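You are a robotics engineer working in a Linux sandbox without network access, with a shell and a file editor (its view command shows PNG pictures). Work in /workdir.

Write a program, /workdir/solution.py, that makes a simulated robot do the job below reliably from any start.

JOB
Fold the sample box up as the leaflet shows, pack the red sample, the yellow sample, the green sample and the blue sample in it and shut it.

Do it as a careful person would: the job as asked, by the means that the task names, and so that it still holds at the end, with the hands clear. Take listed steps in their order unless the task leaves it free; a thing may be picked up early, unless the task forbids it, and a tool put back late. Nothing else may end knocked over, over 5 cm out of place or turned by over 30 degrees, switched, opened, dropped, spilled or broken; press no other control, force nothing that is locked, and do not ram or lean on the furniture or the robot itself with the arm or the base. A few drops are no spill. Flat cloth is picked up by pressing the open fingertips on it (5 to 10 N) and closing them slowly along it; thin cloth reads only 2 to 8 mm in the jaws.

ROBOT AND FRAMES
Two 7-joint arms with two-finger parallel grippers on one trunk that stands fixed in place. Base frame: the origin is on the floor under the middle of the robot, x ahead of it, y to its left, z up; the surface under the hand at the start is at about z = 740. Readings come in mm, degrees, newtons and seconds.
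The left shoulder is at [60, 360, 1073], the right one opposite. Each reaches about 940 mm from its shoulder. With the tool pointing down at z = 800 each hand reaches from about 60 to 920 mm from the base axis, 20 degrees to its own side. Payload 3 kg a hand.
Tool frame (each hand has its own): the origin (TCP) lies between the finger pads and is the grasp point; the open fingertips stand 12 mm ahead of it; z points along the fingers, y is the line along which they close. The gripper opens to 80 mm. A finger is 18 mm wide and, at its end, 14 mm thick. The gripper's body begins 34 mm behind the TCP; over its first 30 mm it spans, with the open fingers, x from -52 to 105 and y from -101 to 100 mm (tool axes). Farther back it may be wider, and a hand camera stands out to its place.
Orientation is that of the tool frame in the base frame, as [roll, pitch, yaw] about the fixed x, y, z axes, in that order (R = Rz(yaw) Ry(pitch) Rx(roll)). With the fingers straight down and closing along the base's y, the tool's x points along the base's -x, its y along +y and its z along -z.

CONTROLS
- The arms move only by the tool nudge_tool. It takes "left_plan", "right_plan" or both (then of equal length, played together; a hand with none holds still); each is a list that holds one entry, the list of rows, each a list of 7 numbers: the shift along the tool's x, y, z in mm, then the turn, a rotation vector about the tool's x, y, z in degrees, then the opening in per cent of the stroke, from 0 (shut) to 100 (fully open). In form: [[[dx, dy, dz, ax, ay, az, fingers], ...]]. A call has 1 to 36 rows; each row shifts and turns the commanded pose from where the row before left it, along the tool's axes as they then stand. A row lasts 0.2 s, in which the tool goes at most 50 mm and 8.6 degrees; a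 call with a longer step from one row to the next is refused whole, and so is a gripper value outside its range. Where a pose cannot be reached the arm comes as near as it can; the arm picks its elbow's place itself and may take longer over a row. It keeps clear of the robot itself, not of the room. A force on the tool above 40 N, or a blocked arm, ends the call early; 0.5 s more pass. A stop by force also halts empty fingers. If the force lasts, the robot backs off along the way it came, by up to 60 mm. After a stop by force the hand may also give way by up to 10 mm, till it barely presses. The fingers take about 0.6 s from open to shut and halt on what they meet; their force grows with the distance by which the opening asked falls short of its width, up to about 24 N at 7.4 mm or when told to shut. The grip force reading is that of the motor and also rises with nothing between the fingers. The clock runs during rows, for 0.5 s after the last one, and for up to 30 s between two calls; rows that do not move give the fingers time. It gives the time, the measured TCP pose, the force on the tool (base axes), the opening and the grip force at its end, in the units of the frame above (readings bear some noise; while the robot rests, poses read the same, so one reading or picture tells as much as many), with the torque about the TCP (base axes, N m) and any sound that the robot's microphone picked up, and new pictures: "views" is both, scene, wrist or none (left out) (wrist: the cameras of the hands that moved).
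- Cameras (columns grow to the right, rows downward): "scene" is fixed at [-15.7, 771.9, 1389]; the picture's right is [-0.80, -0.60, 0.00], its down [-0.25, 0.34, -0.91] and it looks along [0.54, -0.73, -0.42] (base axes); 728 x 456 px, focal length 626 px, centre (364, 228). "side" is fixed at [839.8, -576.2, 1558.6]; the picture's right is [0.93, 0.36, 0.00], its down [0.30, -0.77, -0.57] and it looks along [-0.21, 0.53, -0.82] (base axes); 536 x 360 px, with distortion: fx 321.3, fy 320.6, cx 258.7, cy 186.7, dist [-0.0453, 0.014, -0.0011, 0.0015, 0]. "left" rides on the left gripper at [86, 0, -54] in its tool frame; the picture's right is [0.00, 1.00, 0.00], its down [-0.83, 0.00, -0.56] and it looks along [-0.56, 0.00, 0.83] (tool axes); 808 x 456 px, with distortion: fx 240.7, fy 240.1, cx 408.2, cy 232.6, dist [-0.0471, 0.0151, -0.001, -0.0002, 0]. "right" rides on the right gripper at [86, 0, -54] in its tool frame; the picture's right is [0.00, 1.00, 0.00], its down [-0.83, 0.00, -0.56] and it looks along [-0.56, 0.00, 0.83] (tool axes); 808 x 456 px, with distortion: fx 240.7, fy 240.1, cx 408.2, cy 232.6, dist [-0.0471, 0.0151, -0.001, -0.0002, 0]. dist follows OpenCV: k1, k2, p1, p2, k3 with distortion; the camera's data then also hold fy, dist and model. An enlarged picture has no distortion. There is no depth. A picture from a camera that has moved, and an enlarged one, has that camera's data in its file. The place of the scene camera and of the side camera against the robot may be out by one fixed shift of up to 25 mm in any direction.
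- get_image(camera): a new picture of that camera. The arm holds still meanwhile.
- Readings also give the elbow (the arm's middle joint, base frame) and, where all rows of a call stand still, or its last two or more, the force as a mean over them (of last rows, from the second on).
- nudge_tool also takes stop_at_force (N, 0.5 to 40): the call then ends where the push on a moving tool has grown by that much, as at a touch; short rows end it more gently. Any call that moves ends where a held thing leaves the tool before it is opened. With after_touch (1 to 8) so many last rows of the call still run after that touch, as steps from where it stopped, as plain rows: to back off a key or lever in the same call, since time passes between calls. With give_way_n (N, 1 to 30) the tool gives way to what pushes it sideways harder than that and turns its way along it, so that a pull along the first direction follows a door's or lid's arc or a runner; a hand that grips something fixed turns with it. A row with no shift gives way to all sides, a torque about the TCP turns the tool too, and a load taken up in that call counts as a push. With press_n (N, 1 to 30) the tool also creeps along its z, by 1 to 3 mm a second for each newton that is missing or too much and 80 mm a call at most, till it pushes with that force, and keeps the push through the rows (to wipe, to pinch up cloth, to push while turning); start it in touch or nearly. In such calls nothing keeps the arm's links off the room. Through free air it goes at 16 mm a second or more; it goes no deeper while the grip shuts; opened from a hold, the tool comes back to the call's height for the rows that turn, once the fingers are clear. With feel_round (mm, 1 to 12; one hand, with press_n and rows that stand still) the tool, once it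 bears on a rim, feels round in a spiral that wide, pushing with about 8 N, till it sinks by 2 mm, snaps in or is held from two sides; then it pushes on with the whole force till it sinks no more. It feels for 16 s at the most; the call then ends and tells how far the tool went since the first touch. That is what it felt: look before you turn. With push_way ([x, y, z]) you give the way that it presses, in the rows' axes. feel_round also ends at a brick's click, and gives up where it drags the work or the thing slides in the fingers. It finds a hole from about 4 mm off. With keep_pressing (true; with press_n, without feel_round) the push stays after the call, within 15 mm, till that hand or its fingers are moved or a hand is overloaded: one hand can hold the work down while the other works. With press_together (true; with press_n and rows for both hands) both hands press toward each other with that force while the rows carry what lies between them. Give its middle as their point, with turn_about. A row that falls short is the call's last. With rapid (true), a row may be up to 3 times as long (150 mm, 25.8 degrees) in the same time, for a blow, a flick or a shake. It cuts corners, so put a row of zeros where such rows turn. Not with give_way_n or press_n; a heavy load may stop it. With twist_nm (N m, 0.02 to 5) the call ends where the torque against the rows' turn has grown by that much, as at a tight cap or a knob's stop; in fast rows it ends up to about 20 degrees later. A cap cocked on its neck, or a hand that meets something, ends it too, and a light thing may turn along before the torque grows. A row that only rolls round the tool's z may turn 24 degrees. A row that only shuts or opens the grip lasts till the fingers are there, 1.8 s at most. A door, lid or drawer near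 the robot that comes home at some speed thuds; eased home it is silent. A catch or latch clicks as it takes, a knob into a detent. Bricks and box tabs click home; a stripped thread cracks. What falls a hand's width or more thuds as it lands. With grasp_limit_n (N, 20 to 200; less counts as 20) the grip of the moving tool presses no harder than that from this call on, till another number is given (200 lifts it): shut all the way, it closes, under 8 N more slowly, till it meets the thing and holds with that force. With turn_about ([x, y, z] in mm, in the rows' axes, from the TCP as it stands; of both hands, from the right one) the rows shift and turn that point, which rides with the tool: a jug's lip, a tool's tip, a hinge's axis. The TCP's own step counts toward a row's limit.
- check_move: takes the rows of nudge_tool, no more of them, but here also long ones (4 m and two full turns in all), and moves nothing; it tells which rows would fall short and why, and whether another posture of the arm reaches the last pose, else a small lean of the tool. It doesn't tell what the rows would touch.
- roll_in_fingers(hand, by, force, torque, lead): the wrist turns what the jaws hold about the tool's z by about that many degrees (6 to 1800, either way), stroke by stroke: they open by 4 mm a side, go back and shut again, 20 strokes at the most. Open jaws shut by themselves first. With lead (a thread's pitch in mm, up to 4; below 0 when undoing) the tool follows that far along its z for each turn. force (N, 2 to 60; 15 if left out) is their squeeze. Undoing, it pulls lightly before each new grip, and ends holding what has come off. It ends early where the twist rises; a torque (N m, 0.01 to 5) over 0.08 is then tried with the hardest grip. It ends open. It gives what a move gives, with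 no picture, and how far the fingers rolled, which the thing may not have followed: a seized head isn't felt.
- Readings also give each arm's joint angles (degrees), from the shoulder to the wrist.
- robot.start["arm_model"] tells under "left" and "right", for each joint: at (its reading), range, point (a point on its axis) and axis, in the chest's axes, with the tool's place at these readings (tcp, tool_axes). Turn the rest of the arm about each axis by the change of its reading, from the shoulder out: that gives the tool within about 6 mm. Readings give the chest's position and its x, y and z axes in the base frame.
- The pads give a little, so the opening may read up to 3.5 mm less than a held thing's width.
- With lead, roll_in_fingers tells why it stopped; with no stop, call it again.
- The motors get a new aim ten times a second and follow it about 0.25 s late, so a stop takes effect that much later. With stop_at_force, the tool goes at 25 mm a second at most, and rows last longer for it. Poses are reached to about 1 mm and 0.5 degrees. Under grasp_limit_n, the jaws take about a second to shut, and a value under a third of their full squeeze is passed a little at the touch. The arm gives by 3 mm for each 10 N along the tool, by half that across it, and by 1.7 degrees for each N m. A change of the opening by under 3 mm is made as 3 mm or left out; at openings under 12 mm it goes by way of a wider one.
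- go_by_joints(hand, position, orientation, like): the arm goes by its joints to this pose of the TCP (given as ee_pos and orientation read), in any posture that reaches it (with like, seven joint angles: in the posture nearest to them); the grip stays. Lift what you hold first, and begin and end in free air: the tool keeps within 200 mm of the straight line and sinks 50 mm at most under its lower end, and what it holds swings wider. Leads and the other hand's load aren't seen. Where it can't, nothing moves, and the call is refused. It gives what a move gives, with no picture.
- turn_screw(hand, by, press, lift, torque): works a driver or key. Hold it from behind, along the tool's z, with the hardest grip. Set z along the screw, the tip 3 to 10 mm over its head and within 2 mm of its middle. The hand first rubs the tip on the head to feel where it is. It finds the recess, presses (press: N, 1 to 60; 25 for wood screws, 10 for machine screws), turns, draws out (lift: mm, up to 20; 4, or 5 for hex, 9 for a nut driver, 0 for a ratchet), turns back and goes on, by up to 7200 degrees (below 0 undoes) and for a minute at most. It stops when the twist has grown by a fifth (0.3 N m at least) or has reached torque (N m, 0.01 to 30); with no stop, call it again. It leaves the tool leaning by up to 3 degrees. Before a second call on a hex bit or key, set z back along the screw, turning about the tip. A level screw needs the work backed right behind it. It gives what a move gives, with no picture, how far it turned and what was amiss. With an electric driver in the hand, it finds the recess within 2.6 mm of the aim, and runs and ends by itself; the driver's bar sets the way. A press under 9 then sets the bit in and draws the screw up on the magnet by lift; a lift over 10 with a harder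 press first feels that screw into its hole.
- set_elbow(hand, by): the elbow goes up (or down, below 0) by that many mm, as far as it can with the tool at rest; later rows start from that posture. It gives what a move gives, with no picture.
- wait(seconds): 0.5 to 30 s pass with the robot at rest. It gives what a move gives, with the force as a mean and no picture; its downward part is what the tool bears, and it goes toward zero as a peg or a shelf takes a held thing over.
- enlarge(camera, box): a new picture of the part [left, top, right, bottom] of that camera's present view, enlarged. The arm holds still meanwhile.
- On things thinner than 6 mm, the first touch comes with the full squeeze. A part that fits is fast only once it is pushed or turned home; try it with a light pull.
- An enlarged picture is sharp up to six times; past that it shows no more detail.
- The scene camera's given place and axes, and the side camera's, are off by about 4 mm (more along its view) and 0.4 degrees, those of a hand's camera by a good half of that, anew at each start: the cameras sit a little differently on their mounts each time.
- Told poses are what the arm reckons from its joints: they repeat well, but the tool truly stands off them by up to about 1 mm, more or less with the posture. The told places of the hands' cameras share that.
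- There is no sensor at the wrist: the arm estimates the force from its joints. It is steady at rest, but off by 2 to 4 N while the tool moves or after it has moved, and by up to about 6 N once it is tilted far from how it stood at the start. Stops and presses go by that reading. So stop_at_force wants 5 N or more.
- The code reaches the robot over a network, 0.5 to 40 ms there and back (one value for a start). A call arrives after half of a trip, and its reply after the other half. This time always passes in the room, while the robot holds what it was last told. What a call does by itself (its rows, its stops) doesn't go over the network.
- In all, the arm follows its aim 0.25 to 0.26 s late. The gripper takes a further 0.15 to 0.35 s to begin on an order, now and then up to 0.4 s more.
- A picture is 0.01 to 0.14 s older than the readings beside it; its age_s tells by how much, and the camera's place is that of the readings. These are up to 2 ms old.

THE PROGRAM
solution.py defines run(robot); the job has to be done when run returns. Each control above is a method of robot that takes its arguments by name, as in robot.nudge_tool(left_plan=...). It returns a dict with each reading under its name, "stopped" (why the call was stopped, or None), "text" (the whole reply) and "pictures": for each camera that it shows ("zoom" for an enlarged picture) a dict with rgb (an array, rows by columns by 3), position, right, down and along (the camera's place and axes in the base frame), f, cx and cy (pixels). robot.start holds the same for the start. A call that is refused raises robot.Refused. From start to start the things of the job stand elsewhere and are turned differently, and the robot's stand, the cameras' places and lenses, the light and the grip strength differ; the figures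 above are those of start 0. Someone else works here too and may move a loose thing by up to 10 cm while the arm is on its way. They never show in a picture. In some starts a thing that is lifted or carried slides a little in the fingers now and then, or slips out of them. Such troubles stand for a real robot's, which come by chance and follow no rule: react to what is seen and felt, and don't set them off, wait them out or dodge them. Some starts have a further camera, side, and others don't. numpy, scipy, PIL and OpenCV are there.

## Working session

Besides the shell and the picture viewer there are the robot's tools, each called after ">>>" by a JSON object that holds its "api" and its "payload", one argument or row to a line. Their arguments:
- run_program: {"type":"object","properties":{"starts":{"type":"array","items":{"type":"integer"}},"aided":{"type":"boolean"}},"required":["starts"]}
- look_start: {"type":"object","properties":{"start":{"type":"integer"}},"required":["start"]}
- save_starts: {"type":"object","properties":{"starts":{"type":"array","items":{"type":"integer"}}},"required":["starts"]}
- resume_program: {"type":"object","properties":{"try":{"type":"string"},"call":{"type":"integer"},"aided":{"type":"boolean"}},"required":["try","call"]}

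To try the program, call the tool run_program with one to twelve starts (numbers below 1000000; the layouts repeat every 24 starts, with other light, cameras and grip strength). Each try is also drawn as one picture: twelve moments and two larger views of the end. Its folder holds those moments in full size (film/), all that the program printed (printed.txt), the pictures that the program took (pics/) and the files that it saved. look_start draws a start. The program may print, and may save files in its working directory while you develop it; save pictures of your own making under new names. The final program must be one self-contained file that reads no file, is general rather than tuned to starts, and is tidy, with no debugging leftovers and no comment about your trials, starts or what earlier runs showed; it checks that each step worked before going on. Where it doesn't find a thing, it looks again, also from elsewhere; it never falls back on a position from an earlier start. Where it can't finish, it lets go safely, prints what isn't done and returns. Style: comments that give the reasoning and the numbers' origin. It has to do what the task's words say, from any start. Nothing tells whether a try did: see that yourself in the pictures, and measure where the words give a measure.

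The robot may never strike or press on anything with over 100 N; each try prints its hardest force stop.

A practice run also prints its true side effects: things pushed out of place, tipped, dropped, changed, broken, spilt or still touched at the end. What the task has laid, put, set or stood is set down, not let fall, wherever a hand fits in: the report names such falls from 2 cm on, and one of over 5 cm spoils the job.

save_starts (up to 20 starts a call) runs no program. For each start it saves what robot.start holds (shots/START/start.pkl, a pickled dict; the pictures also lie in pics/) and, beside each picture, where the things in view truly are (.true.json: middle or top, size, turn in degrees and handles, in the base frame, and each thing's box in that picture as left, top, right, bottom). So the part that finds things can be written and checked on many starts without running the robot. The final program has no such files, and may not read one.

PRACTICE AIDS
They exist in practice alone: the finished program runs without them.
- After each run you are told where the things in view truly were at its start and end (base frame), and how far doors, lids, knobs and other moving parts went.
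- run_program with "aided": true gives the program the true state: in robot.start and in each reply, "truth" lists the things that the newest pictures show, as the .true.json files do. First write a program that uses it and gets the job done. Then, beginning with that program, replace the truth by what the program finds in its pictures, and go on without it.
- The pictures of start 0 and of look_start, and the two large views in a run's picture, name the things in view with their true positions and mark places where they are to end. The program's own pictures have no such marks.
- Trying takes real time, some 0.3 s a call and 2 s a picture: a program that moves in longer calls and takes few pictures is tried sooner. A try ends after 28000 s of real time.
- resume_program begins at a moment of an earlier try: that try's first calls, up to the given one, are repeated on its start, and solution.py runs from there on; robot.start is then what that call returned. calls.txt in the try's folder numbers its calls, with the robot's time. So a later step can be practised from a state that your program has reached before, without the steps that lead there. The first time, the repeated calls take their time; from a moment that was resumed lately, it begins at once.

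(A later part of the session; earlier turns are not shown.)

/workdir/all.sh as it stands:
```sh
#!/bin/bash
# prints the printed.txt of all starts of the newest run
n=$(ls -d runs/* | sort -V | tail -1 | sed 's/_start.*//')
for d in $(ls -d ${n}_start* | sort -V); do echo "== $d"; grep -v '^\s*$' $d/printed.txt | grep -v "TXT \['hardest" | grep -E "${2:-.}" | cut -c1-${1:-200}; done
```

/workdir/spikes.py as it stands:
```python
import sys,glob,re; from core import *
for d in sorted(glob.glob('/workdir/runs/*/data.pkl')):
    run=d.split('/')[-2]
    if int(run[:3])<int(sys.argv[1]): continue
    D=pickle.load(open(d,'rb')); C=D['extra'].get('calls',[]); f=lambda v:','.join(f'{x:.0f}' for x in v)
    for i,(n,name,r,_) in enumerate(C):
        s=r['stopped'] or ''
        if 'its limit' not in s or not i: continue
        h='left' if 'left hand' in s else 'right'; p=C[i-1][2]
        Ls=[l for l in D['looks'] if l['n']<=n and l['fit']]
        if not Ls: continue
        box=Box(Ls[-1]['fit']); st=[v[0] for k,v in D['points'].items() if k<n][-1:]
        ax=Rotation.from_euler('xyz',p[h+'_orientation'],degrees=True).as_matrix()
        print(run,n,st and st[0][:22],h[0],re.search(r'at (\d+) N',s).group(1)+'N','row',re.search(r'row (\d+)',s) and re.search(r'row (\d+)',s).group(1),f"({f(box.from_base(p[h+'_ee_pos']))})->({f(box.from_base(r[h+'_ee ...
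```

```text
truly, at the start (base frame, mm): sample box middle [707.0, -303.0, 741.0], turned 176.0 degrees; red sample middle [565.0, -110.0, 755.0], turned -170.0 degrees; sample box inside top [706.0, -305.0, 743.0], turned 176.0 degrees; yellow sample middle [817.0, -70.0, 755.0], turned 14.0 degrees; green sample middle [649.0, -30.0, 755.0], turned -170.0 degrees; blue sample middle [753.0, 34.0, 755.0], turned -39.0 degrees; piston needle middle [397.0, 110.0, 772.0], turned 90.0 degrees; piston needle middle [397.0, 160.0, 772.0], turned 90.0 degrees; piston needle middle [397.0, 210.0, 772.0], turned 90.0 degrees; valve spring middle [349.0, 110.0, 760.0], turned 90.0 degrees; valve spring middle [349.0, 160.0, 760.0], turned 90.0 degrees; needle stand middle [373.0, 160.0, 757.0], turned -90.0 degrees; sample box right back ear middle [586.0, -388.0, 741.0], turned to 0.0 degrees (shut 90.0, open 0.0); sample box right side middle [593.0, -294.0, 741.0], turned to 0.0 degrees (shut 90.0, open 0.0); valve spring middle [349.0, 210.0, 760.0], turned 90.0 degrees; blue bonnet middle [413.0, 290.0, 770.0], turned 90.0 degrees
truly, at the end (base frame, mm): sample box middle [596.0, -231.0, 741.0], turned -180.0 degrees; red sample middle [635.0, -255.0, 758.0], turned -179.0 degrees; sample box inside top [596.0, -233.0, 743.0], turned -180.0 degrees; yellow sample middle [639.0, -210.0, 758.0], turned 1.0 degrees; green sample middle [553.0, -259.0, 758.0], turned -178.0 degrees; blue sample middle [556.0, -212.0, 758.0], turned 0.0 degrees; sample box lid middle [596.0, -238.0, 786.0], turned to 93.5 degrees (shut 90.0, open 0.0); sample box back wall middle [596.0, -304.0, 764.0], turned to 87.3 degrees (shut 90.0, open 0.0); sample box right back ear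 middle [530.0, -300.0, 764.0], turned to 89.5 degrees (shut 90.0, open 0.0); sample box right lid wing middle [510.0, -236.0, 769.0], turned to 95.4 degrees (shut 90.0, open 0.0); sample box wall top middle [595.0, -163.0, 787.0], turned to 86.5 degrees (shut 90.0, open 0.0); sample box right side middle [504.0, -232.0, 764.0], turned to 90.4 degrees (shut 90.0, open 0.0); sample box left back ear middle [662.0, -299.0, 764.0], turned to 89.5 degrees (shut 90.0, open 0.0); sample box lid flap middle [595.0, -171.0, 766.0], turned to 86.1 degrees (shut 90.0, open 0.0); sample box left lid wing middle [681.0, -235.0, 769.0], turned to 97.1 degrees (shut 90.0, open 0.0); sample box inner wall middle [595.0, -166.0, 765.0], turned to 92.6 degrees (shut 90.0, open 0.0)
truly, parts that move: sample box right back ear turns from 90 (shut) to 0 (open) degrees: 0 at the start, -60.5 to 164.4 on the way, 89.5 at the end; sample box right side turns from 90 (shut) to 0 (open) degrees: 0 at the start, -0.8 to 155.2 on the way, 90.4 at the end; sample box right front ear turns from 90 (shut) to 0 (open) degrees: -0 at the start, -60.5 to 150.4 on the way, 89.6 at the end; sample box back wall turns from 90 (shut) to 0 (open) degrees: -0 at the start, -1.7 to 90.6 on the way, 87.3 at the end; sample box front wall turns from 90 (shut) to 0 (open) degrees: -0 at the start, -0 to 90.7 on the way, 89.4 at the end; sample box lid turns from 90 (shut) to 0 (open) degrees: -0 at the start, -3.7 to 93.5 on the way, 93.5 at the end; sample box left back ear turns from 90 (shut) to 0 (open) degrees: 0 at the start, -45.6 to 168.6 on the way, 89.5 at the end; sample box left side turns from 90 (shut) to 0 (open) degrees: 0 at the start, 0 to 151.1 on the way, 90.3 at the end

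start 22: the program ran to its end; ended at 1421 s after 653 calls; force stops 0; side effects: none; picture: runs/081_start22/film.png
truly, at the start (base frame, mm): sample box middle [701.0, -83.0, 741.0], turned -178.0 degrees; red sample middle [676.0, 169.0, 755.0], turned -54.0 degrees; sample box inside top [701.0, -84.0, 743.0], turned -178.0 degrees; yellow sample middle [572.0, 238.0, 755.0], turned 141.0 degrees; green sample middle [559.0, 108.0, 755.0], turned 69.0 degrees; blue sample middle [786.0, 134.0, 755.0], turned 18.0 degrees; piston needle middle [397.0, 310.0, 772.0], turned 90.0 degrees; piston needle middle [397.0, 360.0, 772.0], turned 90.0 degrees; piston needle middle [397.0, 410.0, 772.0], turned 90.0 degrees; sample box right back ear middle [590.0, -180.0, 741.0], turned to 0.0 degrees (shut 90.0, open 0.0); valve spring middle [349.0, 310.0, 760.0], turned 90.0 degrees; sample box right side middle [587.0, -86.0, 741.0], turned to 0.0 degrees (shut 90.0, open 0.0); valve spring middle [349.0, 360.0, 760.0], turned 90.0 degrees; needle stand middle [373.0, 360.0, 757.0], turned -90.0 degrees; sample box right lid wing middle [603.0, -272.0, 741.0], turned to 0.0 degrees (shut 90.0, open 0.0); valve spring middle [349.0, 410.0, 760.0], turned 90.0 degrees
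truly, at the end (base frame, mm): sample box middle [596.0, -153.0, 741.0], turned 180.0 degrees; red sample middle [637.0, -178.0, 758.0], turned 0.0 degrees; sample box inside top [596.0, -155.0, 743.0], turned 180.0 degrees; yellow sample middle [638.0, -132.0, 758.0], turned -180.0 degrees; green sample middle [554.0, -177.0, 758.0], turned -1.0 degrees; blue sample middle [558.0, -131.0, 758.0], turned 0.0 degrees; sample box lid middle [596.0, -160.0, 785.0], turned to 94.2 degrees (shut 90.0, open 0.0); sample box back wall middle [595.0, -226.0, 764.0], turned to 87.3 degrees (shut 90.0, open 0.0); sample box right back ear middle [530.0, -221.0, 764.0], turned to 89.4 degrees (shut 90.0, open 0.0); sample box wall top middle [596.0, -85.0, 787.0], turned to 80.4 degrees (shut 90.0, open 0.0); sample box right lid wing middle [510.0, -157.0, 768.0], turned to 95.4 degrees (shut 90.0, open 0.0); sample box left back ear middle [662.0, -222.0, 764.0], turned to 89.4 degrees (shut 90.0, open 0.0); sample box right side middle [505.0, -153.0, 764.0], turned to 90.5 degrees (shut 90.0, open 0.0); sample box left lid wing middle [681.0, -158.0, 768.0], turned to 96.0 degrees (shut 90.0, open 0.0); sample box lid flap middle [596.0, -93.0, 765.0], turned to 85.5 degrees (shut 90.0, open 0.0); sample box inner wall middle [596.0, -89.0, 766.0], turned to 98.6 degrees (shut 90.0, open 0.0)
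truly, parts that move: sample box right back ear turns from 90 (shut) to 0 (open) degrees: 0 at the start, -61.9 to 165.3 on the way, 89.4 at the end; sample box right side turns from 90 (shut) to 0 (open) degrees: 0 at the start, -1.3 to 155.6 on the way, 90.5 at the end; sample box right lid wing turns from 90 (shut) to 0 (open) degrees: 0 at the start, 0 to 160.7 on the way, 95.4 at the end; sample box right front ear turns from 90 (shut) to 0 (open) degrees: -0 at the start, -62 to 150.6 on the way, 89.6 at the end; sample box lid turns from 90 (shut) to 0 (open) degrees: -0 at the start, -3.2 to 94.2 on the way, 94.2 at the end; sample box lid flap turns from 90 (shut) to 0 (open) degrees: 0 at the start, 0 to 129.1 on the way, 85.5 at the end; sample box inner wall turns from 90 (shut) to 0 (open) degrees: 0 at the start, -0.6 to 108.5 on the way, 98.6 at the end; sample box wall top turns from 90 (shut) to 0 (open) degrees: -0 at the start, -0.1 to 98.7 on the way, 80.4 at the end

start 1: the program ran to its end; ended at 1462 s after 669 calls; force stops 0; side effects: none; picture: runs/081_start1/film.png
truly, at the start (base frame, mm): sample box middle [636.0, -224.0, 741.0], turned -170.0 degrees; red sample middle [534.0, 48.0, 755.0], turned -109.0 degrees; sample box inside top [636.0, -226.0, 743.0], turned -170.0 degrees; yellow sample middle [719.0, 43.0, 755.0], turned -178.0 degrees; green sample middle [640.0, 13.0, 755.0], turned 117.0 degrees; blue sample middle [730.0, 108.0, 755.0], turned -12.0 degrees; sample box right back ear middle [539.0, -336.0, 741.0], turned to 0.0 degrees (shut 90.0, open 0.0); sample box right side middle [523.0, -244.0, 741.0], turned to 0.0 degrees (shut 90.0, open 0.0); sample box right lid wing middle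 [565.0, -425.0, 741.0], turned to 0.0 degrees (shut 90.0, open 0.0); sample box right front ear middle [507.0, -148.0, 741.0], turned to -0.0 degrees (shut 90.0, open 0.0); leaflet middle [737.0, 410.0, 873.0], turned -90.0 degrees; sample box back wall middle [652.0, -317.0, 741.0], turned to -0.0 degrees (shut 90.0, open 0.0); sample box lid middle [667.0, -405.0, 741.0], turned to -0.0 degrees (shut 90.0, open 0.0); sample box front wall middle [620.0, -131.0, 741.0], turned to -0.0 degrees (shut 90.0, open 0.0); sample box wall top middle [615.0, -106.0, 741.0], turned to -0.0 degrees (shut 90.0, open 0.0); sample box inner wall middle [611.0, -81.0, 741.0], turned to 0.0 degrees (shut 90.0, open 0.0)
truly, at the end (base frame, mm): sample box middle [597.0, -211.0, 741.0], turned -179.0 degrees; red sample middle [639.0, -246.0, 758.0], turned -172.0 degrees; sample box inside top [597.0, -212.0, 743.0], turned -179.0 degrees; yellow sample middle [637.0, -190.0, 758.0], turned -179.0 degrees; green sample middle [555.0, -236.0, 758.0], turned -179.0 degrees; blue sample middle [560.0, -190.0, 758.0], turned -179.0 degrees; sample box lid middle [597.0, -218.0, 784.0], turned to 95.0 degrees (shut 90.0, open 0.0); sample box back wall middle [598.0, -283.0, 764.0], turned to 87.4 degrees (shut 90.0, open 0.0); sample box right back ear middle [532.0, -280.0, 764.0], turned to 89.4 degrees (shut 90.0, open 0.0); sample box right lid wing middle [511.0, -217.0, 767.0], turned to 95.3 degrees (shut 90.0, open 0.0); sample box wall top middle [595.0, -142.0, 787.0], turned to 81.1 degrees (shut 90.0, open 0.0); sample box left back ear middle [664.0, -278.0, 764.0], turned to 89.5 degrees (shut 90.0, open 0.0); sample box right side middle [505.0, -213.0, 764.0], turned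 to 90.0 degrees (shut 90.0, open 0.0); sample box left lid wing middle [682.0, -214.0, 767.0], turned to 97.5 degrees (shut 90.0, open 0.0); sample box inner wall middle [595.0, -146.0, 765.0], turned to 97.9 degrees (shut 90.0, open 0.0); sample box lid flap middle [595.0, -150.0, 763.0], turned to 84.7 degrees (shut 90.0, open 0.0)
truly, parts that move: sample box right back ear turns from 90 (shut) to 0 (open) degrees: 0 at the start, -67.8 to 164.3 on the way, 89.4 at the end; sample box right side turns from 90 (shut) to 0 (open) degrees: 0 at the start, -0.6 to 157.4 on the way, 90 at the end; sample box right lid wing turns from 90 (shut) to 0 (open) degrees: 0 at the start, 0 to 160.5 on the way, 95.3 at the end; sample box right front ear turns from 90 (shut) to 0 (open) degrees: -0 at the start, -67.9 to 152.9 on the way, 89.6 at the end; sample box back wall turns from 90 (shut) to 0 (open) degrees: -0 at the start, -1.9 to 90.6 on the way, 87.4 at the end; sample box lid turns from 90 (shut) to 0 (open) degrees: -0 at the start, -2.3 to 95 on the way, 95 at the end; sample box front wall turns from 90 (shut) to 0 (open) degrees: -0 at the start, -0 to 90.5 on the way, 89.4 at the end; sample box wall top turns from 90 (shut) to 0 (open) degrees: -0 at the start, -0.1 to 97.9 on the way, 81.1 at the end

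start 10: the program ran to its end; ended at 1896 s after 882 calls; force stops 0; side effects: none; picture: runs/081_start10/film.png
truly, at the start (base frame, mm): sample box middle [651.0, -215.0, 741.0], turned 176.0 degrees; red sample middle [590.0, 57.0, 755.0], turned -100.0 degrees; sample box inside top [651.0, -216.0, 743.0], turned 176.0 degrees; yellow sample middle [539.0, -41.0, 755.0], turned -81.0 degrees; green sample middle [696.0, 89.0, 755.0], turned 166.0 degrees; blue sample middle [703.0, 21.0, 755.0], turned -24.0 degrees; leaflet middle [737.0, 360.0, 873.0], turned -90.0 degrees; sample box right back ear middle [532.0, -301.0, 741.0], turned to 0.0 degrees (shut 90.0, open 0.0); sample box right side middle [538.0, -207.0, 741.0], turned to 0.0 degrees (shut 90.0, open 0.0); sample box back wall middle [645.0, -309.0, 741.0], turned to -0.0 degrees (shut 90.0, open 0.0); piston needle middle [397.0, 260.0, 772.0], turned 90.0 degrees; piston needle middle [397.0, 210.0, 772.0], turned 90.0 degrees; sample box right lid wing middle [536.0, -394.0, 741.0], turned to 0.0 degrees (shut 90.0, open 0.0); blue bonnet middle [413.0, 340.0, 770.0], turned 90.0 degrees; sample box lid middle [640.0, -398.0, 741.0], turned to -0.0 degrees (shut 90.0, open 0.0); sample box right front ear middle [544.0, -111.0, 741.0], turned to -0.0 degrees (shut 90.0, open 0.0)
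truly, at the end (base frame, mm): sample box middle [600.0, -86.0, 741.0], turned 180.0 degrees; red sample middle [640.0, -110.0, 758.0], turned 179.0 degrees; sample box inside top [600.0, -87.0, 743.0], turned 180.0 degrees; yellow sample middle [652.0, -43.0, 758.0], turned 168.0 degrees; green sample middle [558.0, -111.0, 758.0], turned 179.0 degrees; blue sample middle [558.0, -60.0, 758.0], turned 0.0 degrees; sample box lid flap middle [599.0, -179.0, 910.0], turned to 74.4 degrees (shut 90.0, open 0.0); sample box lid middle [599.0, -194.0, 838.0], turned to 45.6 degrees (shut 90.0, open 0.0); sample box right lid wing middle [513.0, -177.0, 842.0], turned to 92.4 degrees (shut 90.0, open 0.0); sample box left lid wing middle [685.0, -177.0, 842.0], turned to 95.9 degrees (shut 90.0, open 0.0); sample box back wall middle [599.0, -174.0, 757.0], turned to 41.8 degrees (shut 90.0, open 0.0); sample box right back ear middle [533.0, -154.0, 764.0], turned to 89.3 degrees (shut 90.0, open 0.0); sample box left back ear middle [665.0, -154.0, 764.0], turned to 88.9 degrees (shut 90.0, open 0.0); piston needle middle [397.0, 260.0, 772.0], turned 90.0 degrees; sample box right side middle [508.0, -85.0, 764.0], turned to 90.3 degrees (shut 90.0, open 0.0); piston needle middle [397.0, 210.0, 772.0], turned 90.0 degrees
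truly, parts that move: sample box right back ear turns from 90 (shut) to 0 (open) degrees: 0 at the start, -49.3 to 169 on the way, 89.3 at the end; sample box right side turns from 90 (shut) to 0 (open) degrees: 0 at the start, -0.1 to 152 on the way, 90.3 at the end; sample box back wall turns from 90 (shut) to 0 (open) degrees: -0 at the start, -0.9 to 90.6 on the way, 41.8 at the end; sample box right lid wing turns from 90 (shut) to 0 (open) degrees: 0 at the start, 0 to 160.1 on the way, 92.4 at the end; sample box lid turns from 90 (shut) to 0 (open) degrees: -0 at the start, -4.9 to 80.3 on the way, 45.6 at the end; sample box right front ear turns from 90 (shut) to 0 (open) degrees: -0 at the start, -49.3 to 154.5 on the way, 89.6 at the end; sample box left back ear turns from 90 (shut) to 0 (open) degrees: 0 at the start, -62.7 to 164.5 on the way, 88.9 at the end; sample box front wall turns from 90 (shut) to 0 (open) degrees: -0 at the start, -0 to 90.7 on the way, 89.3 at the end

start 21: the program ran to its end; ended at 1585 s after 720 calls; force stops 0; side effects: none; picture: runs/081_start21/film.png
truly, at the start (base frame, mm): sample box middle [618.0, -189.0, 741.0], turned -173.0 degrees; red sample middle [558.0, 70.0, 755.0], turned 85.0 degrees; sample box inside top [618.0, -191.0, 743.0], turned -173.0 degrees; yellow sample middle [729.0, 37.0, 755.0], turned -155.0 degrees; green sample middle [649.0, 96.0, 755.0], turned 86.0 degrees; blue sample middle [807.0, 133.0, 755.0], turned -180.0 degrees; piston needle middle [397.0, 260.0, 772.0], turned 90.0 degrees; piston needle middle [397.0, 310.0, 772.0], turned 90.0 degrees; sample box right back ear middle [516.0, -296.0, 741.0], turned to 0.0 degrees (shut 90.0, open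 0.0); piston needle middle [397.0, 360.0, 772.0], turned 90.0 degrees; sample box back wall middle [629.0, -283.0, 741.0], turned to -0.0 degrees (shut 90.0, open 0.0); sample box right lid wing middle [537.0, -386.0, 741.0], turned to 0.0 degrees (shut 90.0, open 0.0); sample box lid middle [640.0, -371.0, 741.0], turned to -0.0 degrees (shut 90.0, open 0.0); valve spring middle [349.0, 260.0, 760.0], turned 90.0 degrees; sample box right side middle [505.0, -203.0, 741.0], turned to 0.0 degrees (shut 90.0, open 0.0); needle stand middle [373.0, 310.0, 757.0], turned -90.0 degrees
truly, at the end (base frame, mm): sample box middle [598.0, -171.0, 741.0], turned -180.0 degrees; red sample middle [640.0, -196.0, 758.0], turned 0.0 degrees; sample box inside top [598.0, -173.0, 743.0], turned -180.0 degrees; yellow sample middle [640.0, -147.0, 758.0], turned -180.0 degrees; green sample middle [560.0, -195.0, 758.0], turned 0.0 degrees; blue sample middle [560.0, -148.0, 758.0], turned -179.0 degrees; sample box lid middle [598.0, -178.0, 785.0], turned to 94.1 degrees (shut 90.0, open 0.0); sample box back wall middle [599.0, -244.0, 764.0], turned to 87.3 degrees (shut 90.0, open 0.0); sample box right back ear middle [533.0, -240.0, 764.0], turned to 89.6 degrees (shut 90.0, open 0.0); sample box right lid wing middle [512.0, -176.0, 768.0], turned to 93.4 degrees (shut 90.0, open 0.0); sample box wall top middle [598.0, -103.0, 787.0], turned to 86.3 degrees (shut 90.0, open 0.0); sample box right side middle [507.0, -172.0, 764.0], turned to 90.0 degrees (shut 90.0, open 0.0); sample box left back ear middle [665.0, -239.0, 764.0], turned to 89.4 degrees (shut 90.0, open 0.0); sample box left lid wing middle [683.0, -175.0, 768.0], turned to 95.9 degrees (shut 90.0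, open 0.0); sample box lid flap middle [598.0, -111.0, 765.0], turned to 85.5 degrees (shut 90.0, open 0.0); sample box inner wall middle [598.0, -106.0, 765.0], turned to 92.8 degrees (shut 90.0, open 0.0)
truly, parts that move: sample box right back ear turns from 90 (shut) to 0 (open) degrees: 0 at the start, -48.6 to 164.9 on the way, 89.6 at the end; sample box back wall turns from 90 (shut) to 0 (open) degrees: -0 at the start, -1.3 to 90.6 on the way, 87.3 at the end; sample box right lid wing turns from 90 (shut) to 0 (open) degrees: 0 at the start, 0 to 157.4 on the way, 93.4 at the end; sample box lid turns from 90 (shut) to 0 (open) degrees: -0 at the start, -4.1 to 94.1 on the way, 94.1 at the end; sample box right side turns from 90 (shut) to 0 (open) degrees: 0 at the start, -0.5 to 151.8 on the way, 90 at the end; sample box lid flap turns from 90 (shut) to 0 (open) degrees: 0 at the start, 0 to 125.9 on the way, 85.5 at the end; sample box left back ear turns from 90 (shut) to 0 (open) degrees: 0 at the start, -56.4 to 166.5 on the way, 89.4 at the end; sample box left lid wing turns from 90 (shut) to 0 (open) degrees: 0 at the start, 0 to 161.5 on the way, 95.9 at the end

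start 23: the program ran to its end; ended at 1502 s after 690 calls; force stops 0; side effects: none; picture: runs/081_start23/film.png
truly, at the start (base frame, mm): sample box middle [671.0, -198.0, 741.0], turned -174.0 degrees; red sample middle [742.0, 179.0, 755.0], turned 96.0 degrees; sample box inside top [671.0, -199.0, 743.0], turned -174.0 degrees; yellow sample middle [668.0, 96.0, 755.0], turned 117.0 degrees; green sample middle [585.0, 175.0, 755.0], turned -126.0 degrees; blue sample middle [727.0, 21.0, 755.0], turned -7.0 degrees; piston needle middle [397.0, 260.0, 772.0], turned 90.0 degrees; sample box right back ear middle [567.0, -303.0, 741.0], turned to 0.0 degrees (shut 90.0, open 0.0); sample box back wall middle [681.0, -291.0, 741.0], turned to -0.0 degrees (shut 90.0, open 0.0); sample box right lid wing middle [587.0, -393.0, 741.0], turned to 0.0 degrees (shut 90.0, open 0.0); piston needle middle [397.0, 310.0, 772.0], turned 90.0 degrees; sample box lid middle [690.0, -380.0, 741.0], turned to -0.0 degrees (shut 90.0, open 0.0); sample box right side middle [558.0, -209.0, 741.0], turned to 0.0 degrees (shut 90.0, open 0.0); valve spring middle [349.0, 260.0, 760.0], turned 90.0 degrees; piston needle middle [397.0, 360.0, 772.0], turned 90.0 degrees; sample box lid flap middle [699.0, -464.0, 741.0], turned to 0.0 degrees (shut 90.0, open 0.0)
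truly, at the end (base frame, mm): sample box middle [595.0, -178.0, 741.0], turned -179.0 degrees; red sample middle [640.0, -203.0, 758.0], turned 1.0 degrees; sample box inside top [595.0, -180.0, 743.0], turned -179.0 degrees; yellow sample middle [633.0, -157.0, 758.0], turned -179.0 degrees; green sample middle [555.0, -218.0, 758.0], turned -178.0 degrees; blue sample middle [558.0, -157.0, 758.0], turned 1.0 degrees; sample box lid middle [595.0, -185.0, 785.0], turned to 94.1 degrees (shut 90.0, open 0.0); sample box back wall middle [595.0, -251.0, 764.0], turned to 87.4 degrees (shut 90.0, open 0.0); sample box right back ear middle [530.0, -247.0, 764.0], turned to 90.0 degrees (shut 90.0, open 0.0); sample box right lid wing middle [509.0, -183.0, 768.0], turned to 95.1 degrees (shut 90.0, open 0.0); sample box wall top middle [594.0, -109.0, 787.0], turned to 81.1 degrees (shut 90.0, open 0.0); sample box right side middle [503.0, -179.0, 764.0], turned to 90.5 degrees (shut 90.0, open 0.0); sample box left back ear middle [661.0, -245.0, 764.0], turned to 90.0 degrees (shut 90.0, open 0.0); sample box left lid wing middle [680.0, -182.0, 768.0], turned to 95.8 degrees (shut 90.0, open 0.0); sample box lid flap middle [594.0, -118.0, 765.0], turned to 85.5 degrees (shut 90.0, open 0.0); sample box inner wall middle [594.0, -113.0, 765.0], turned to 97.9 degrees (shut 90.0, open 0.0)
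truly, parts that move: sample box right back ear turns from 90 (shut) to 0 (open) degrees: 0 at the start, -69.4 to 165 on the way, 90 at the end; sample box back wall turns from 90 (shut) to 0 (open) degrees: -0 at the start, -1.6 to 90.6 on the way, 87.4 at the end; sample box right lid wing turns from 90 (shut) to 0 (open) degrees: 0 at the start, 0 to 160.1 on the way, 95.1 at the end; sample box lid turns from 90 (shut) to 0 (open) degrees: -0 at the start, -2.9 to 94.1 on the way, 94.1 at the end; sample box right side turns from 90 (shut) to 0 (open) degrees: 0 at the start, -0.3 to 157.8 on the way, 90.5 at the end; sample box lid flap turns from 90 (shut) to 0 (open) degrees: 0 at the start, 0 to 127.3 on the way, 85.5 at the end; sample box right front ear turns from 90 (shut) to 0 (open) degrees: -0 at the start, -69.4 to 150.5 on the way, 89.6 at the end; sample box left back ear turns from 90 (shut) to 0 (open) degrees: 0 at the start, -52.8 to 169.4 on the way, 90 at the end

start 35: the program ran to its end; ended at 64 s after 30 calls; force stops 0; side effects: none; picture: runs/081_start35/film.png
truly, at the start (base frame, mm): sample box middle [699.0, -32.0, 741.0], turned 165.0 degrees; red sample middle [600.0, 188.0, 755.0], turned -114.0 degrees; sample box inside top [698.0, -33.0, 743.0], turned 165.0 degrees; yellow sample middle [681.0, 185.0, 755.0], turned -86.0 degrees; green sample middle [916.0, 159.0, 755.0], turned 11.0 degrees; blue sample middle [762.0, 208.0, 755.0], turned -173.0 degrees; piston needle middle [447.0, 360.0, 772.0], turned 90.0 degrees; piston needle middle [447.0, 410.0, 772.0], turned 90.0 degrees; piston needle middle [447.0, 310.0, 772.0], turned 90.0 degrees; blue bonnet middle [463.0, 490.0, 770.0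], turned 90.0 degrees; needle stand middle [423.0, 360.0, 757.0], turned -90.0 degrees; valve spring middle [399.0, 360.0, 760.0], turned 90.0 degrees; valve spring middle [399.0, 410.0, 760.0], turned 90.0 degrees; valve spring middle [399.0, 310.0, 760.0], turned 90.0 degrees; sample box back wall middle [675.0, -123.0, 741.0], turned to -0.0 degrees (shut 90.0, open 0.0); leaflet middle [787.0, 510.0, 873.0], turned -90.0 degrees
truly, at the end (base frame, mm): sample box middle [699.0, -31.0, 741.0], turned 166.0 degrees; red sample middle [600.0, 188.0, 755.0], turned -114.0 degrees; sample box inside top [699.0, -33.0, 743.0], turned 166.0 degrees; yellow sample middle [681.0, 185.0, 755.0], turned -86.0 degrees; green sample middle [916.0, 159.0, 755.0], turned 11.0 degrees; blue sample middle [762.0, 208.0, 755.0], turned -173.0 degrees; sample box inner wall middle [736.0, 110.0, 742.0], turned to -0.0 degrees (shut 90.0, open 0.0); sample box wall top middle [729.0, 85.0, 742.0], turned to -0.0 degrees (shut 90.0, open 0.0); sample box right front ear middle [613.0, 91.0, 742.0], turned to 0.0 degrees (shut 90.0, open 0.0); sample box front wall middle [723.0, 60.0, 742.0], turned to 0.0 degrees (shut 90.0, open 0.0); sample box right side middle [589.0, -3.0, 742.0], turned to 0.0 degrees (shut 90.0, open 0.0); sample box left front ear middle [834.0, 34.0, 742.0], turned to 0.0 degrees (shut 90.0, open 0.0); piston needle middle [447.0, 310.0, 772.0], turned 90.0 degrees; sample box lid flap middle [632.0, -291.0, 741.0], turned to 0.0 degrees (shut 90.0, open 0.0); piston needle middle [447.0, 360.0, 772.0], turned 90.0 degrees; sample box right lid wing middle [552.0, -185.0, 742.0], turned to 0.0 degrees (shut 90.0, open 0.0)
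truly, parts that move: sample box back wall turns from 90 (shut) to 0 (open) degrees: -0 at the start, -0 to -0 on the way, 0 at the end; sample box lid flap turns from 90 (shut) to 0 (open) degrees: 0 at the start, 0 to 0 on the way, 0 at the end; sample box right front ear turns from 90 (shut) to 0 (open) degrees: -0 at the start, -0 to -0 on the way, 0 at the end; sample box right lid wing turns from 90 (shut) to 0 (open) degrees: 0 at the start, 0 to 0 on the way, 0 at the end; sample box lid turns from 90 (shut) to 0 (open) degrees: -0 at the start, -0 to -0 on the way, -0 at the end; sample box right side turns from 90 (shut) to 0 (open) degrees: 0 at the start, 0 to 0 on the way, 0 at the end; sample box inner wall turns from 90 (shut) to 0 (open) degrees: 0 at the start, 0 to 0 on the way, -0 at the end; sample box wall top turns from 90 (shut) to 0 (open) degrees: -0 at the start, -0 to -0 on the way, -0 at the end

start 37: the program ran to its end; ended at 1608 s after 772 calls; force stops 1, the hardest at 199 N; side effects: none; picture: runs/081_start37/film.png
truly, at the start (base frame, mm): sample box middle [686.0, -272.0, 741.0], turned 169.0 degrees; red sample middle [631.0, -23.0, 755.0], turned -105.0 degrees; sample box inside top [686.0, -274.0, 743.0], turned 169.0 degrees; yellow sample middle [768.0, -55.0, 755.0], turned 66.0 degrees; green sample middle [836.0, -105.0, 755.0], turned 109.0 degrees; blue sample middle [709.0, 36.0, 755.0], turned -125.0 degrees; sample box right side middle [574.0, -250.0, 741.0], turned to 0.0 degrees (shut 90.0, open 0.0); sample box right back ear middle [556.0, -342.0, 741.0], turned to 0.0 degrees (shut 90.0, open 0.0); paint strainer middle [383.0, 460.0, 766.0], turned 90.0 degrees; sample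 box right front ear middle [592.0, -155.0, 741.0], turned to -0.0 degrees (shut 90.0, open 0.0); sample box right lid wing middle [549.0, -435.0, 741.0], turned to 0.0 degrees (shut 90.0, open 0.0); sample box back wall middle [668.0, -365.0, 741.0], turned to -0.0 degrees (shut 90.0, open 0.0); valve seat middle [383.0, 343.0, 752.0], turned 90.0 degrees; sample box front wall middle [704.0, -180.0, 741.0], turned to -0.0 degrees (shut 90.0, open 0.0); sample box lid middle [651.0, -452.0, 741.0], turned to -0.0 degrees (shut 90.0, open 0.0); sample box wall top middle [709.0, -154.0, 741.0], turned to -0.0 degrees (shut 90.0, open 0.0)
truly, at the end (base frame, mm): sample box middle [623.0, -229.0, 741.0], turned -180.0 degrees; red sample middle [661.0, -252.0, 758.0], turned -180.0 degrees; sample box inside top [623.0, -231.0, 743.0], turned -180.0 degrees; yellow sample middle [660.0, -207.0, 758.0], turned -180.0 degrees; green sample middle [583.0, -252.0, 758.0], turned -179.0 degrees; blue sample middle [584.0, -207.0, 758.0], turned 179.0 degrees; sample box lid middle [623.0, -236.0, 784.0], turned to 94.5 degrees (shut 90.0, open 0.0); sample box back wall middle [623.0, -302.0, 764.0], turned to 87.3 degrees (shut 90.0, open 0.0); sample box right back ear middle [557.0, -298.0, 764.0], turned to 89.4 degrees (shut 90.0, open 0.0); sample box right lid wing middle [537.0, -234.0, 767.0], turned to 94.6 degrees (shut 90.0, open 0.0); sample box wall top middle [623.0, -161.0, 787.0], turned to 80.9 degrees (shut 90.0, open 0.0); sample box right side middle [531.0, -230.0, 764.0], turned to 90.3 degrees (shut 90.0, open 0.0); sample box left back ear middle [689.0, -297.0, 764.0], turned to 89.4 degrees (shut 90.0, open 0.0); sample box left lid wing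 middle [709.0, -234.0, 767.0], turned to 94.2 degrees (shut 90.0, open 0.0); sample box lid flap middle [623.0, -169.0, 764.0], turned to 85.2 degrees (shut 90.0, open 0.0); piston needle middle [447.0, 110.0, 772.0], turned 90.0 degrees
truly, parts that move: sample box right side turns from 90 (shut) to 0 (open) degrees: 0 at the start, -0.7 to 154.7 on the way, 90.3 at the end; sample box right back ear turns from 90 (shut) to 0 (open) degrees: 0 at the start, -58.9 to 168.4 on the way, 89.4 at the end; sample box right front ear turns from 90 (shut) to 0 (open) degrees: -0 at the start, -58.9 to 153.8 on the way, 89.6 at the end; sample box right lid wing turns from 90 (shut) to 0 (open) degrees: 0 at the start, 0 to 159.4 on the way, 94.6 at the end; sample box back wall turns from 90 (shut) to 0 (open) degrees: -0 at the start, -1.8 to 90.6 on the way, 87.3 at the end; sample box front wall turns from 90 (shut) to 0 (open) degrees: -0 at the start, -0.6 to 90.5 on the way, 89.4 at the end; sample box lid turns from 90 (shut) to 0 (open) degrees: -0 at the start, -4.7 to 94.5 on the way, 94.5 at the end; sample box wall top turns from 90 (shut) to 0 (open) degrees: -0 at the start, -0 to 98.1 on the way, 80.9 at the end

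start 40: the program ran to its end; ended at 1550 s after 759 calls; force stops 0; side effects: none; picture: runs/081_start40/film.png
truly, at the start (base frame, mm): sample box middle [714.0, -124.0, 741.0], turned -179.0 degrees; red sample middle [554.0, 130.0, 755.0], turned -1.0 degrees; sample box inside top [714.0, -125.0, 743.0], turned -179.0 degrees; yellow sample middle [894.0, 59.0, 755.0], turned -73.0 degrees; green sample middle [542.0, 24.0, 755.0], turned 91.0 degrees; blue sample middle [835.0, 68.0, 755.0], turned 79.0 degrees; piston needle middle [397.0, 210.0, 772.0], turned 90.0 degrees; piston needle middle [397.0, 260.0, 772.0], turned 90.0 degrees; sample box right back ear middle [603.0, -220.0, 741.0], turned to 0.0 degrees (shut 90.0, open 0.0); sample box right side middle [600.0, -126.0, 741.0], turned to 0.0 degrees (shut 90.0, open 0.0); piston needle middle [397.0, 310.0, 772.0], turned 90.0 degrees; valve spring middle [349.0, 210.0, 760.0], turned 90.0 degrees; valve spring middle [349.0, 260.0, 760.0], turned 90.0 degrees; needle stand middle [373.0, 260.0, 757.0], turned -90.0 degrees; sample box right lid wing middle [615.0, -312.0, 741.0], turned to 0.0 degrees (shut 90.0, open 0.0); sample box right front ear middle [598.0, -29.0, 741.0], turned to -0.0 degrees (shut 90.0, open 0.0)
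truly, at the end (base frame, mm): sample box middle [597.0, -167.0, 741.0], turned -180.0 degrees; red sample middle [638.0, -190.0, 758.0], turned -1.0 degrees; sample box inside top [597.0, -168.0, 743.0], turned -180.0 degrees; yellow sample middle [634.0, -144.0, 758.0], turned 1.0 degrees; green sample middle [559.0, -193.0, 758.0], turned 1.0 degrees; blue sample middle [559.0, -146.0, 758.0], turned 0.0 degrees; sample box lid middle [597.0, -174.0, 784.0], turned to 94.8 degrees (shut 90.0, open 0.0); sample box back wall middle [597.0, -239.0, 764.0], turned to 87.5 degrees (shut 90.0, open 0.0); sample box right back ear middle [531.0, -235.0, 764.0], turned to 90.6 degrees (shut 90.0, open 0.0); sample box right lid wing middle [512.0, -172.0, 767.0], turned to 95.1 degrees (shut 90.0, open 0.0); sample box wall top middle [597.0, -98.0, 787.0], turned to 83.0 degrees (shut 90.0, open 0.0); sample box right side middle [505.0, -167.0, 764.0], turned to 90.0 degrees (shut 90.0, open 0.0); sample box left back ear middle [663.0, -235.0, 764.0], turned to 90.0 degrees (shut 90.0, open 0.0); sample box left lid wing middle [682.0, -171.0, 767.0], turned to 96.2 degrees (shut 90.0, open 0.0); sample box lid flap middle [597.0, -107.0, 763.0], turned to 84.9 degrees (shut 90.0, open 0.0); sample box inner wall middle [597.0, -102.0, 765.0], turned to 96.0 degrees (shut 90.0, open 0.0)
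truly, parts that move: sample box right back ear turns from 90 (shut) to 0 (open) degrees: 0 at the start, -42.5 to 170.5 on the way, 90.6 at the end; sample box right side turns from 90 (shut) to 0 (open) degrees: 0 at the start, -0.3 to 150.2 on the way, 90 at the end; sample box right lid wing turns from 90 (shut) to 0 (open) degrees: 0 at the start, 0 to 160.1 on the way, 95.1 at the end; sample box right front ear turns from 90 (shut) to 0 (open) degrees: -0 at the start, -42.5 to 153.9 on the way, 89.6 at the end; sample box lid turns from 90 (shut) to 0 (open) degrees: -0 at the start, -5.5 to 94.8 on the way, 94.8 at the end; sample box back wall turns from 90 (shut) to 0 (open) degrees: -0 at the start, -0.6 to 90.6 on the way, 87.5 at the end; sample box lid flap turns from 90 (shut) to 0 (open) degrees: 0 at the start, 0 to 128.2 on the way, 84.9 at the end; sample box front wall turns from 90 (shut) to 0 (open) degrees: -0 at the start, -0 to 90.8 on the way, 89.4 at the end
```

```bash
cd /workdir; python3 spikes.py 81; grep -v '^\s*$' runs/081_start35/printed.txt | cut -c1-220; ./all.sh 150 '^(raising|rolling|bending|moving|sliding|turning|lifting|creasing|shutting|locking|Stopped)' | grep -B1 -v "^=="; grep -v '^\s*$' runs/081_start10/printed.txt | awk '/pack\[.red/{f=1} f' | cut -c1-160 | head -50
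```

```text
081_start29 248 lift_inner_wall r 192N row 12 (0,-145,16)->(0,-146,16) F(-10,2,25) w80 lean7.7
081_start37 311 lift_inner_wall r 199N row 13 (1,-145,16)->(4,-146,16) F(-8,2,26) w80 lean7.4
>> #0 survey t=0 real=0
   edge552 ends -480 196
Stopped at: a sample stays in the way. Not done: finding the things, folding the tray, folding the lid, packing the samples, shutting the lid.
END 30  |699,-31,0 y-14 t0 real=104
== runs/081_start10
raising the front wall: the left hand cannot reach its place
raising the front wall: the left hand cannot reach its place
moving the yellow sample: stopped in row 11 (right hand): the held thing left the tool; the commanded pose is now the measured one
shutting the lid: the lid jams
shutting the lid: the lid jams
shutting the lid: the lid jams
shutting the lid: the lid jams
shutting the lid: the lid jams
shutting the lid: the lid jams
Stopped at: shutting the lid. Not done: shutting the lid.
== runs/081_start21
raising a side: the finger has slipped off the card's edge
raising a side: the finger has slipped off the card's edge
--
== runs/081_start23
raising a side: the finger has slipped off the card's edge
== runs/081_start29
lifting the inner wall: stopped in row 12 (right hand): the force on the tool passed its limit at 192 N (the readings are from after the stop); the co
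moving the red sample: stopped in row 9 (right hand): the held thing left the tool; the commanded pose is now the measured one
--
== runs/081_start35
Stopped at: a sample stays in the way. Not done: finding the things, folding the tray, folding the lid, packing the samples, shutting the lid.
--
== runs/081_start37
lifting the inner wall: stopped in row 13 (right hand): the force on the tool passed its limit at 199 N (the readings are from after the stop); the co
rolling the inner wall in: the left hand cannot reach its place
== runs/081_start40
moving the yellow sample: stopped in row 4 (left hand): the arm was blocked; the commanded pose is now the measured one
moving the yellow sample: stopped in row 3 (left hand): the arm was blocked; the commanded pose is now the measured one
moving the yellow sample: the fingers do not get down round it
>> #598 pack['red'] t=1228 real=1445
   right cost0 askew0 aside0 lean0 open50 (587,56)->(636,-220,0)
   off [ 1.6  1.2 15.5] 0 tilt 0 BW45 |598,-196,0 y0 t0
#626 look2 ok 408/454 7s d(-1.8,-1.3,0.5) NS86/90 BW46/45 LID1/1 FWG100/97
>> #626 pack['yellow'] t=1274 real=1492
   right cost1 askew0 aside0 lean10 open50 (780,-34)->(636,-176,180)
  #641 TXT ['stopped in row 11 (right hand): the held thing left the tool; the commanded pose is now the measured one']
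moving the yellow sample: stopped in row 11 (right hand): the held thing left the tool; the commanded pose is now the measured one
#652 look2 ok 418/460 13s d(-1.6,-1.8,0.5) NS85/90 BW47/45 LID1/1 FWG101/97
>> #652 pack['green'] t=1323 real=1544
   right cost8 E askew0 aside0 lean20 open80 (691,89)->(615,40,120)
   off [ 0.   0.  15.5] -1 tilt 0  |598,-196,0 y0 t0
   right cost0 askew0 aside0 lean0 open50 (614,39)->(557,-221,180)
   off [ 0.4  1.2 15.5] 0 tilt 0 BW45 |598,-196,0 y0 t0
#701 look2 ok 423/459 2s d(-1.8,-1.6,0.5) NS86/90 BW46/45 LID1/1 FWG101/97
>> #701 pack['blue'] t=1409 real=1626
   left cost1 askew0 aside0 lean10 open50 (698,21)->(556,-177,180)
   off [ 0.   1.  15.5] 0 tilt 0 BW45 |598,-196,0 y0 t0
#729 look2 ok 429/463 26s d(-1.9,-1.7,0.5) NS85/90 BW47/45 LID0/1 FWG101/97
#735 look2 ok 428/461 1s d(-1.9,-1.8,0.5) NS86/90 FBE93/90 BW47/45 LID0/1 FWG101/97
>> #735 shut_lid t=1481 real=1719
#738 look1 NONE 73/209 2s d(-1.9,-1.8,0.5) NS86/90 FBE93/90 FWG101/97
shutting the lid: the lid jams
#759 look2 ok 263/354 8s d(-1.5,-6.0,0.4) NS86/90 FBE93/90 FW86/89 BW58/50 LID34/41 FWG101/97
>> #759 shut_lid t=1534 real=1801
#762 look1 NONE 42/177 2s d(-1.5,-6.0,0.4) NS86/90 FBE93/90 FW86/89 BW58/50 LID34/41 FWG101/97
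shutting the lid: the lid jams
#783 look2 ok 289/338 15s d(-1.5,-1.3,0.5) NS86/90 NBE96/90 FBE93/89 WT79/90 IW100/89 BW52/50 LID42/44 FWG101/97
>> #783 shut_lid t=1596 real=1892
#786 look1 NONE 48/215 1s d(-1.5,-1.3,0.5) NS86/90 NBE96/90 FBE93/89 WT79/90 IW100/89 FWG101/97
shutting the lid: the lid jams
#807 look2 ok 322/371 7s d(-1.4,-0.8,-0.1) NS86/90 NBE96/88 FBE93/87 WT79/90 IW100/89 BW50/49 LID44/45 FWG101/97
>> #807 shut_lid t=1665 real=1975
#810 look1 NONE 50/223 2s d(-1.4,-0.8,-0.1) NS86/90 NBE96/88 FBE93/87 WT79/90 IW100/89 FWG101/97
shutting the lid: the lid jams
#832 look2 ok 346/399 16s d(-1.2,1.1,0.2) NS85/90 NBE96/89 FBE93/88 FW93/89 WT79/90 IW100/89 BW50/50 LID46/46 FWG102/96
>> #832 shut_lid t=1729 real=2059
#835 look1 NONE 48/185 2s d(-1.2,1.1,0.2) NS85/90 NBE96/89 FBE93/88 FW93/89 WT79/90 IW100/89 FWG102/96
shutting the lid: the lid jams
#856 look2 ok 312/356 17s d(-2.0,1.4,0.2) NS85/90 NBE96/89 FBE93/89 FW94/89 WT79/90 IW100/89 BW41/43 LID47/46 NW96/92 FWG102/96
>> #856 shut_lid t=1799 real=2154
#859 look1 NONE 52/226 2s d(-2.0,1.4,0.2) NS85/90 NBE96/89 FBE93/89 FW94/89 WT79/90 IW100/89 NW96/92 FWG102/96
shutting the lid: the lid jams
#880 look2 ok 340/390 17s d(-2.0,1.0,-0.1) NS86/90 NBE96/89 FBE93/89 FW93/89 WT79/90 IW100/89 BW41/42 LID47/46 NW96/92 FWG102/96
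Stopped at: shutting the lid. Not done: shutting the lid.
END 882 NS90 NBE89 FBE89 BW42 LID46 FL74 NW92 FWG96 |600,-86,0 y0 t0 real=2258
```

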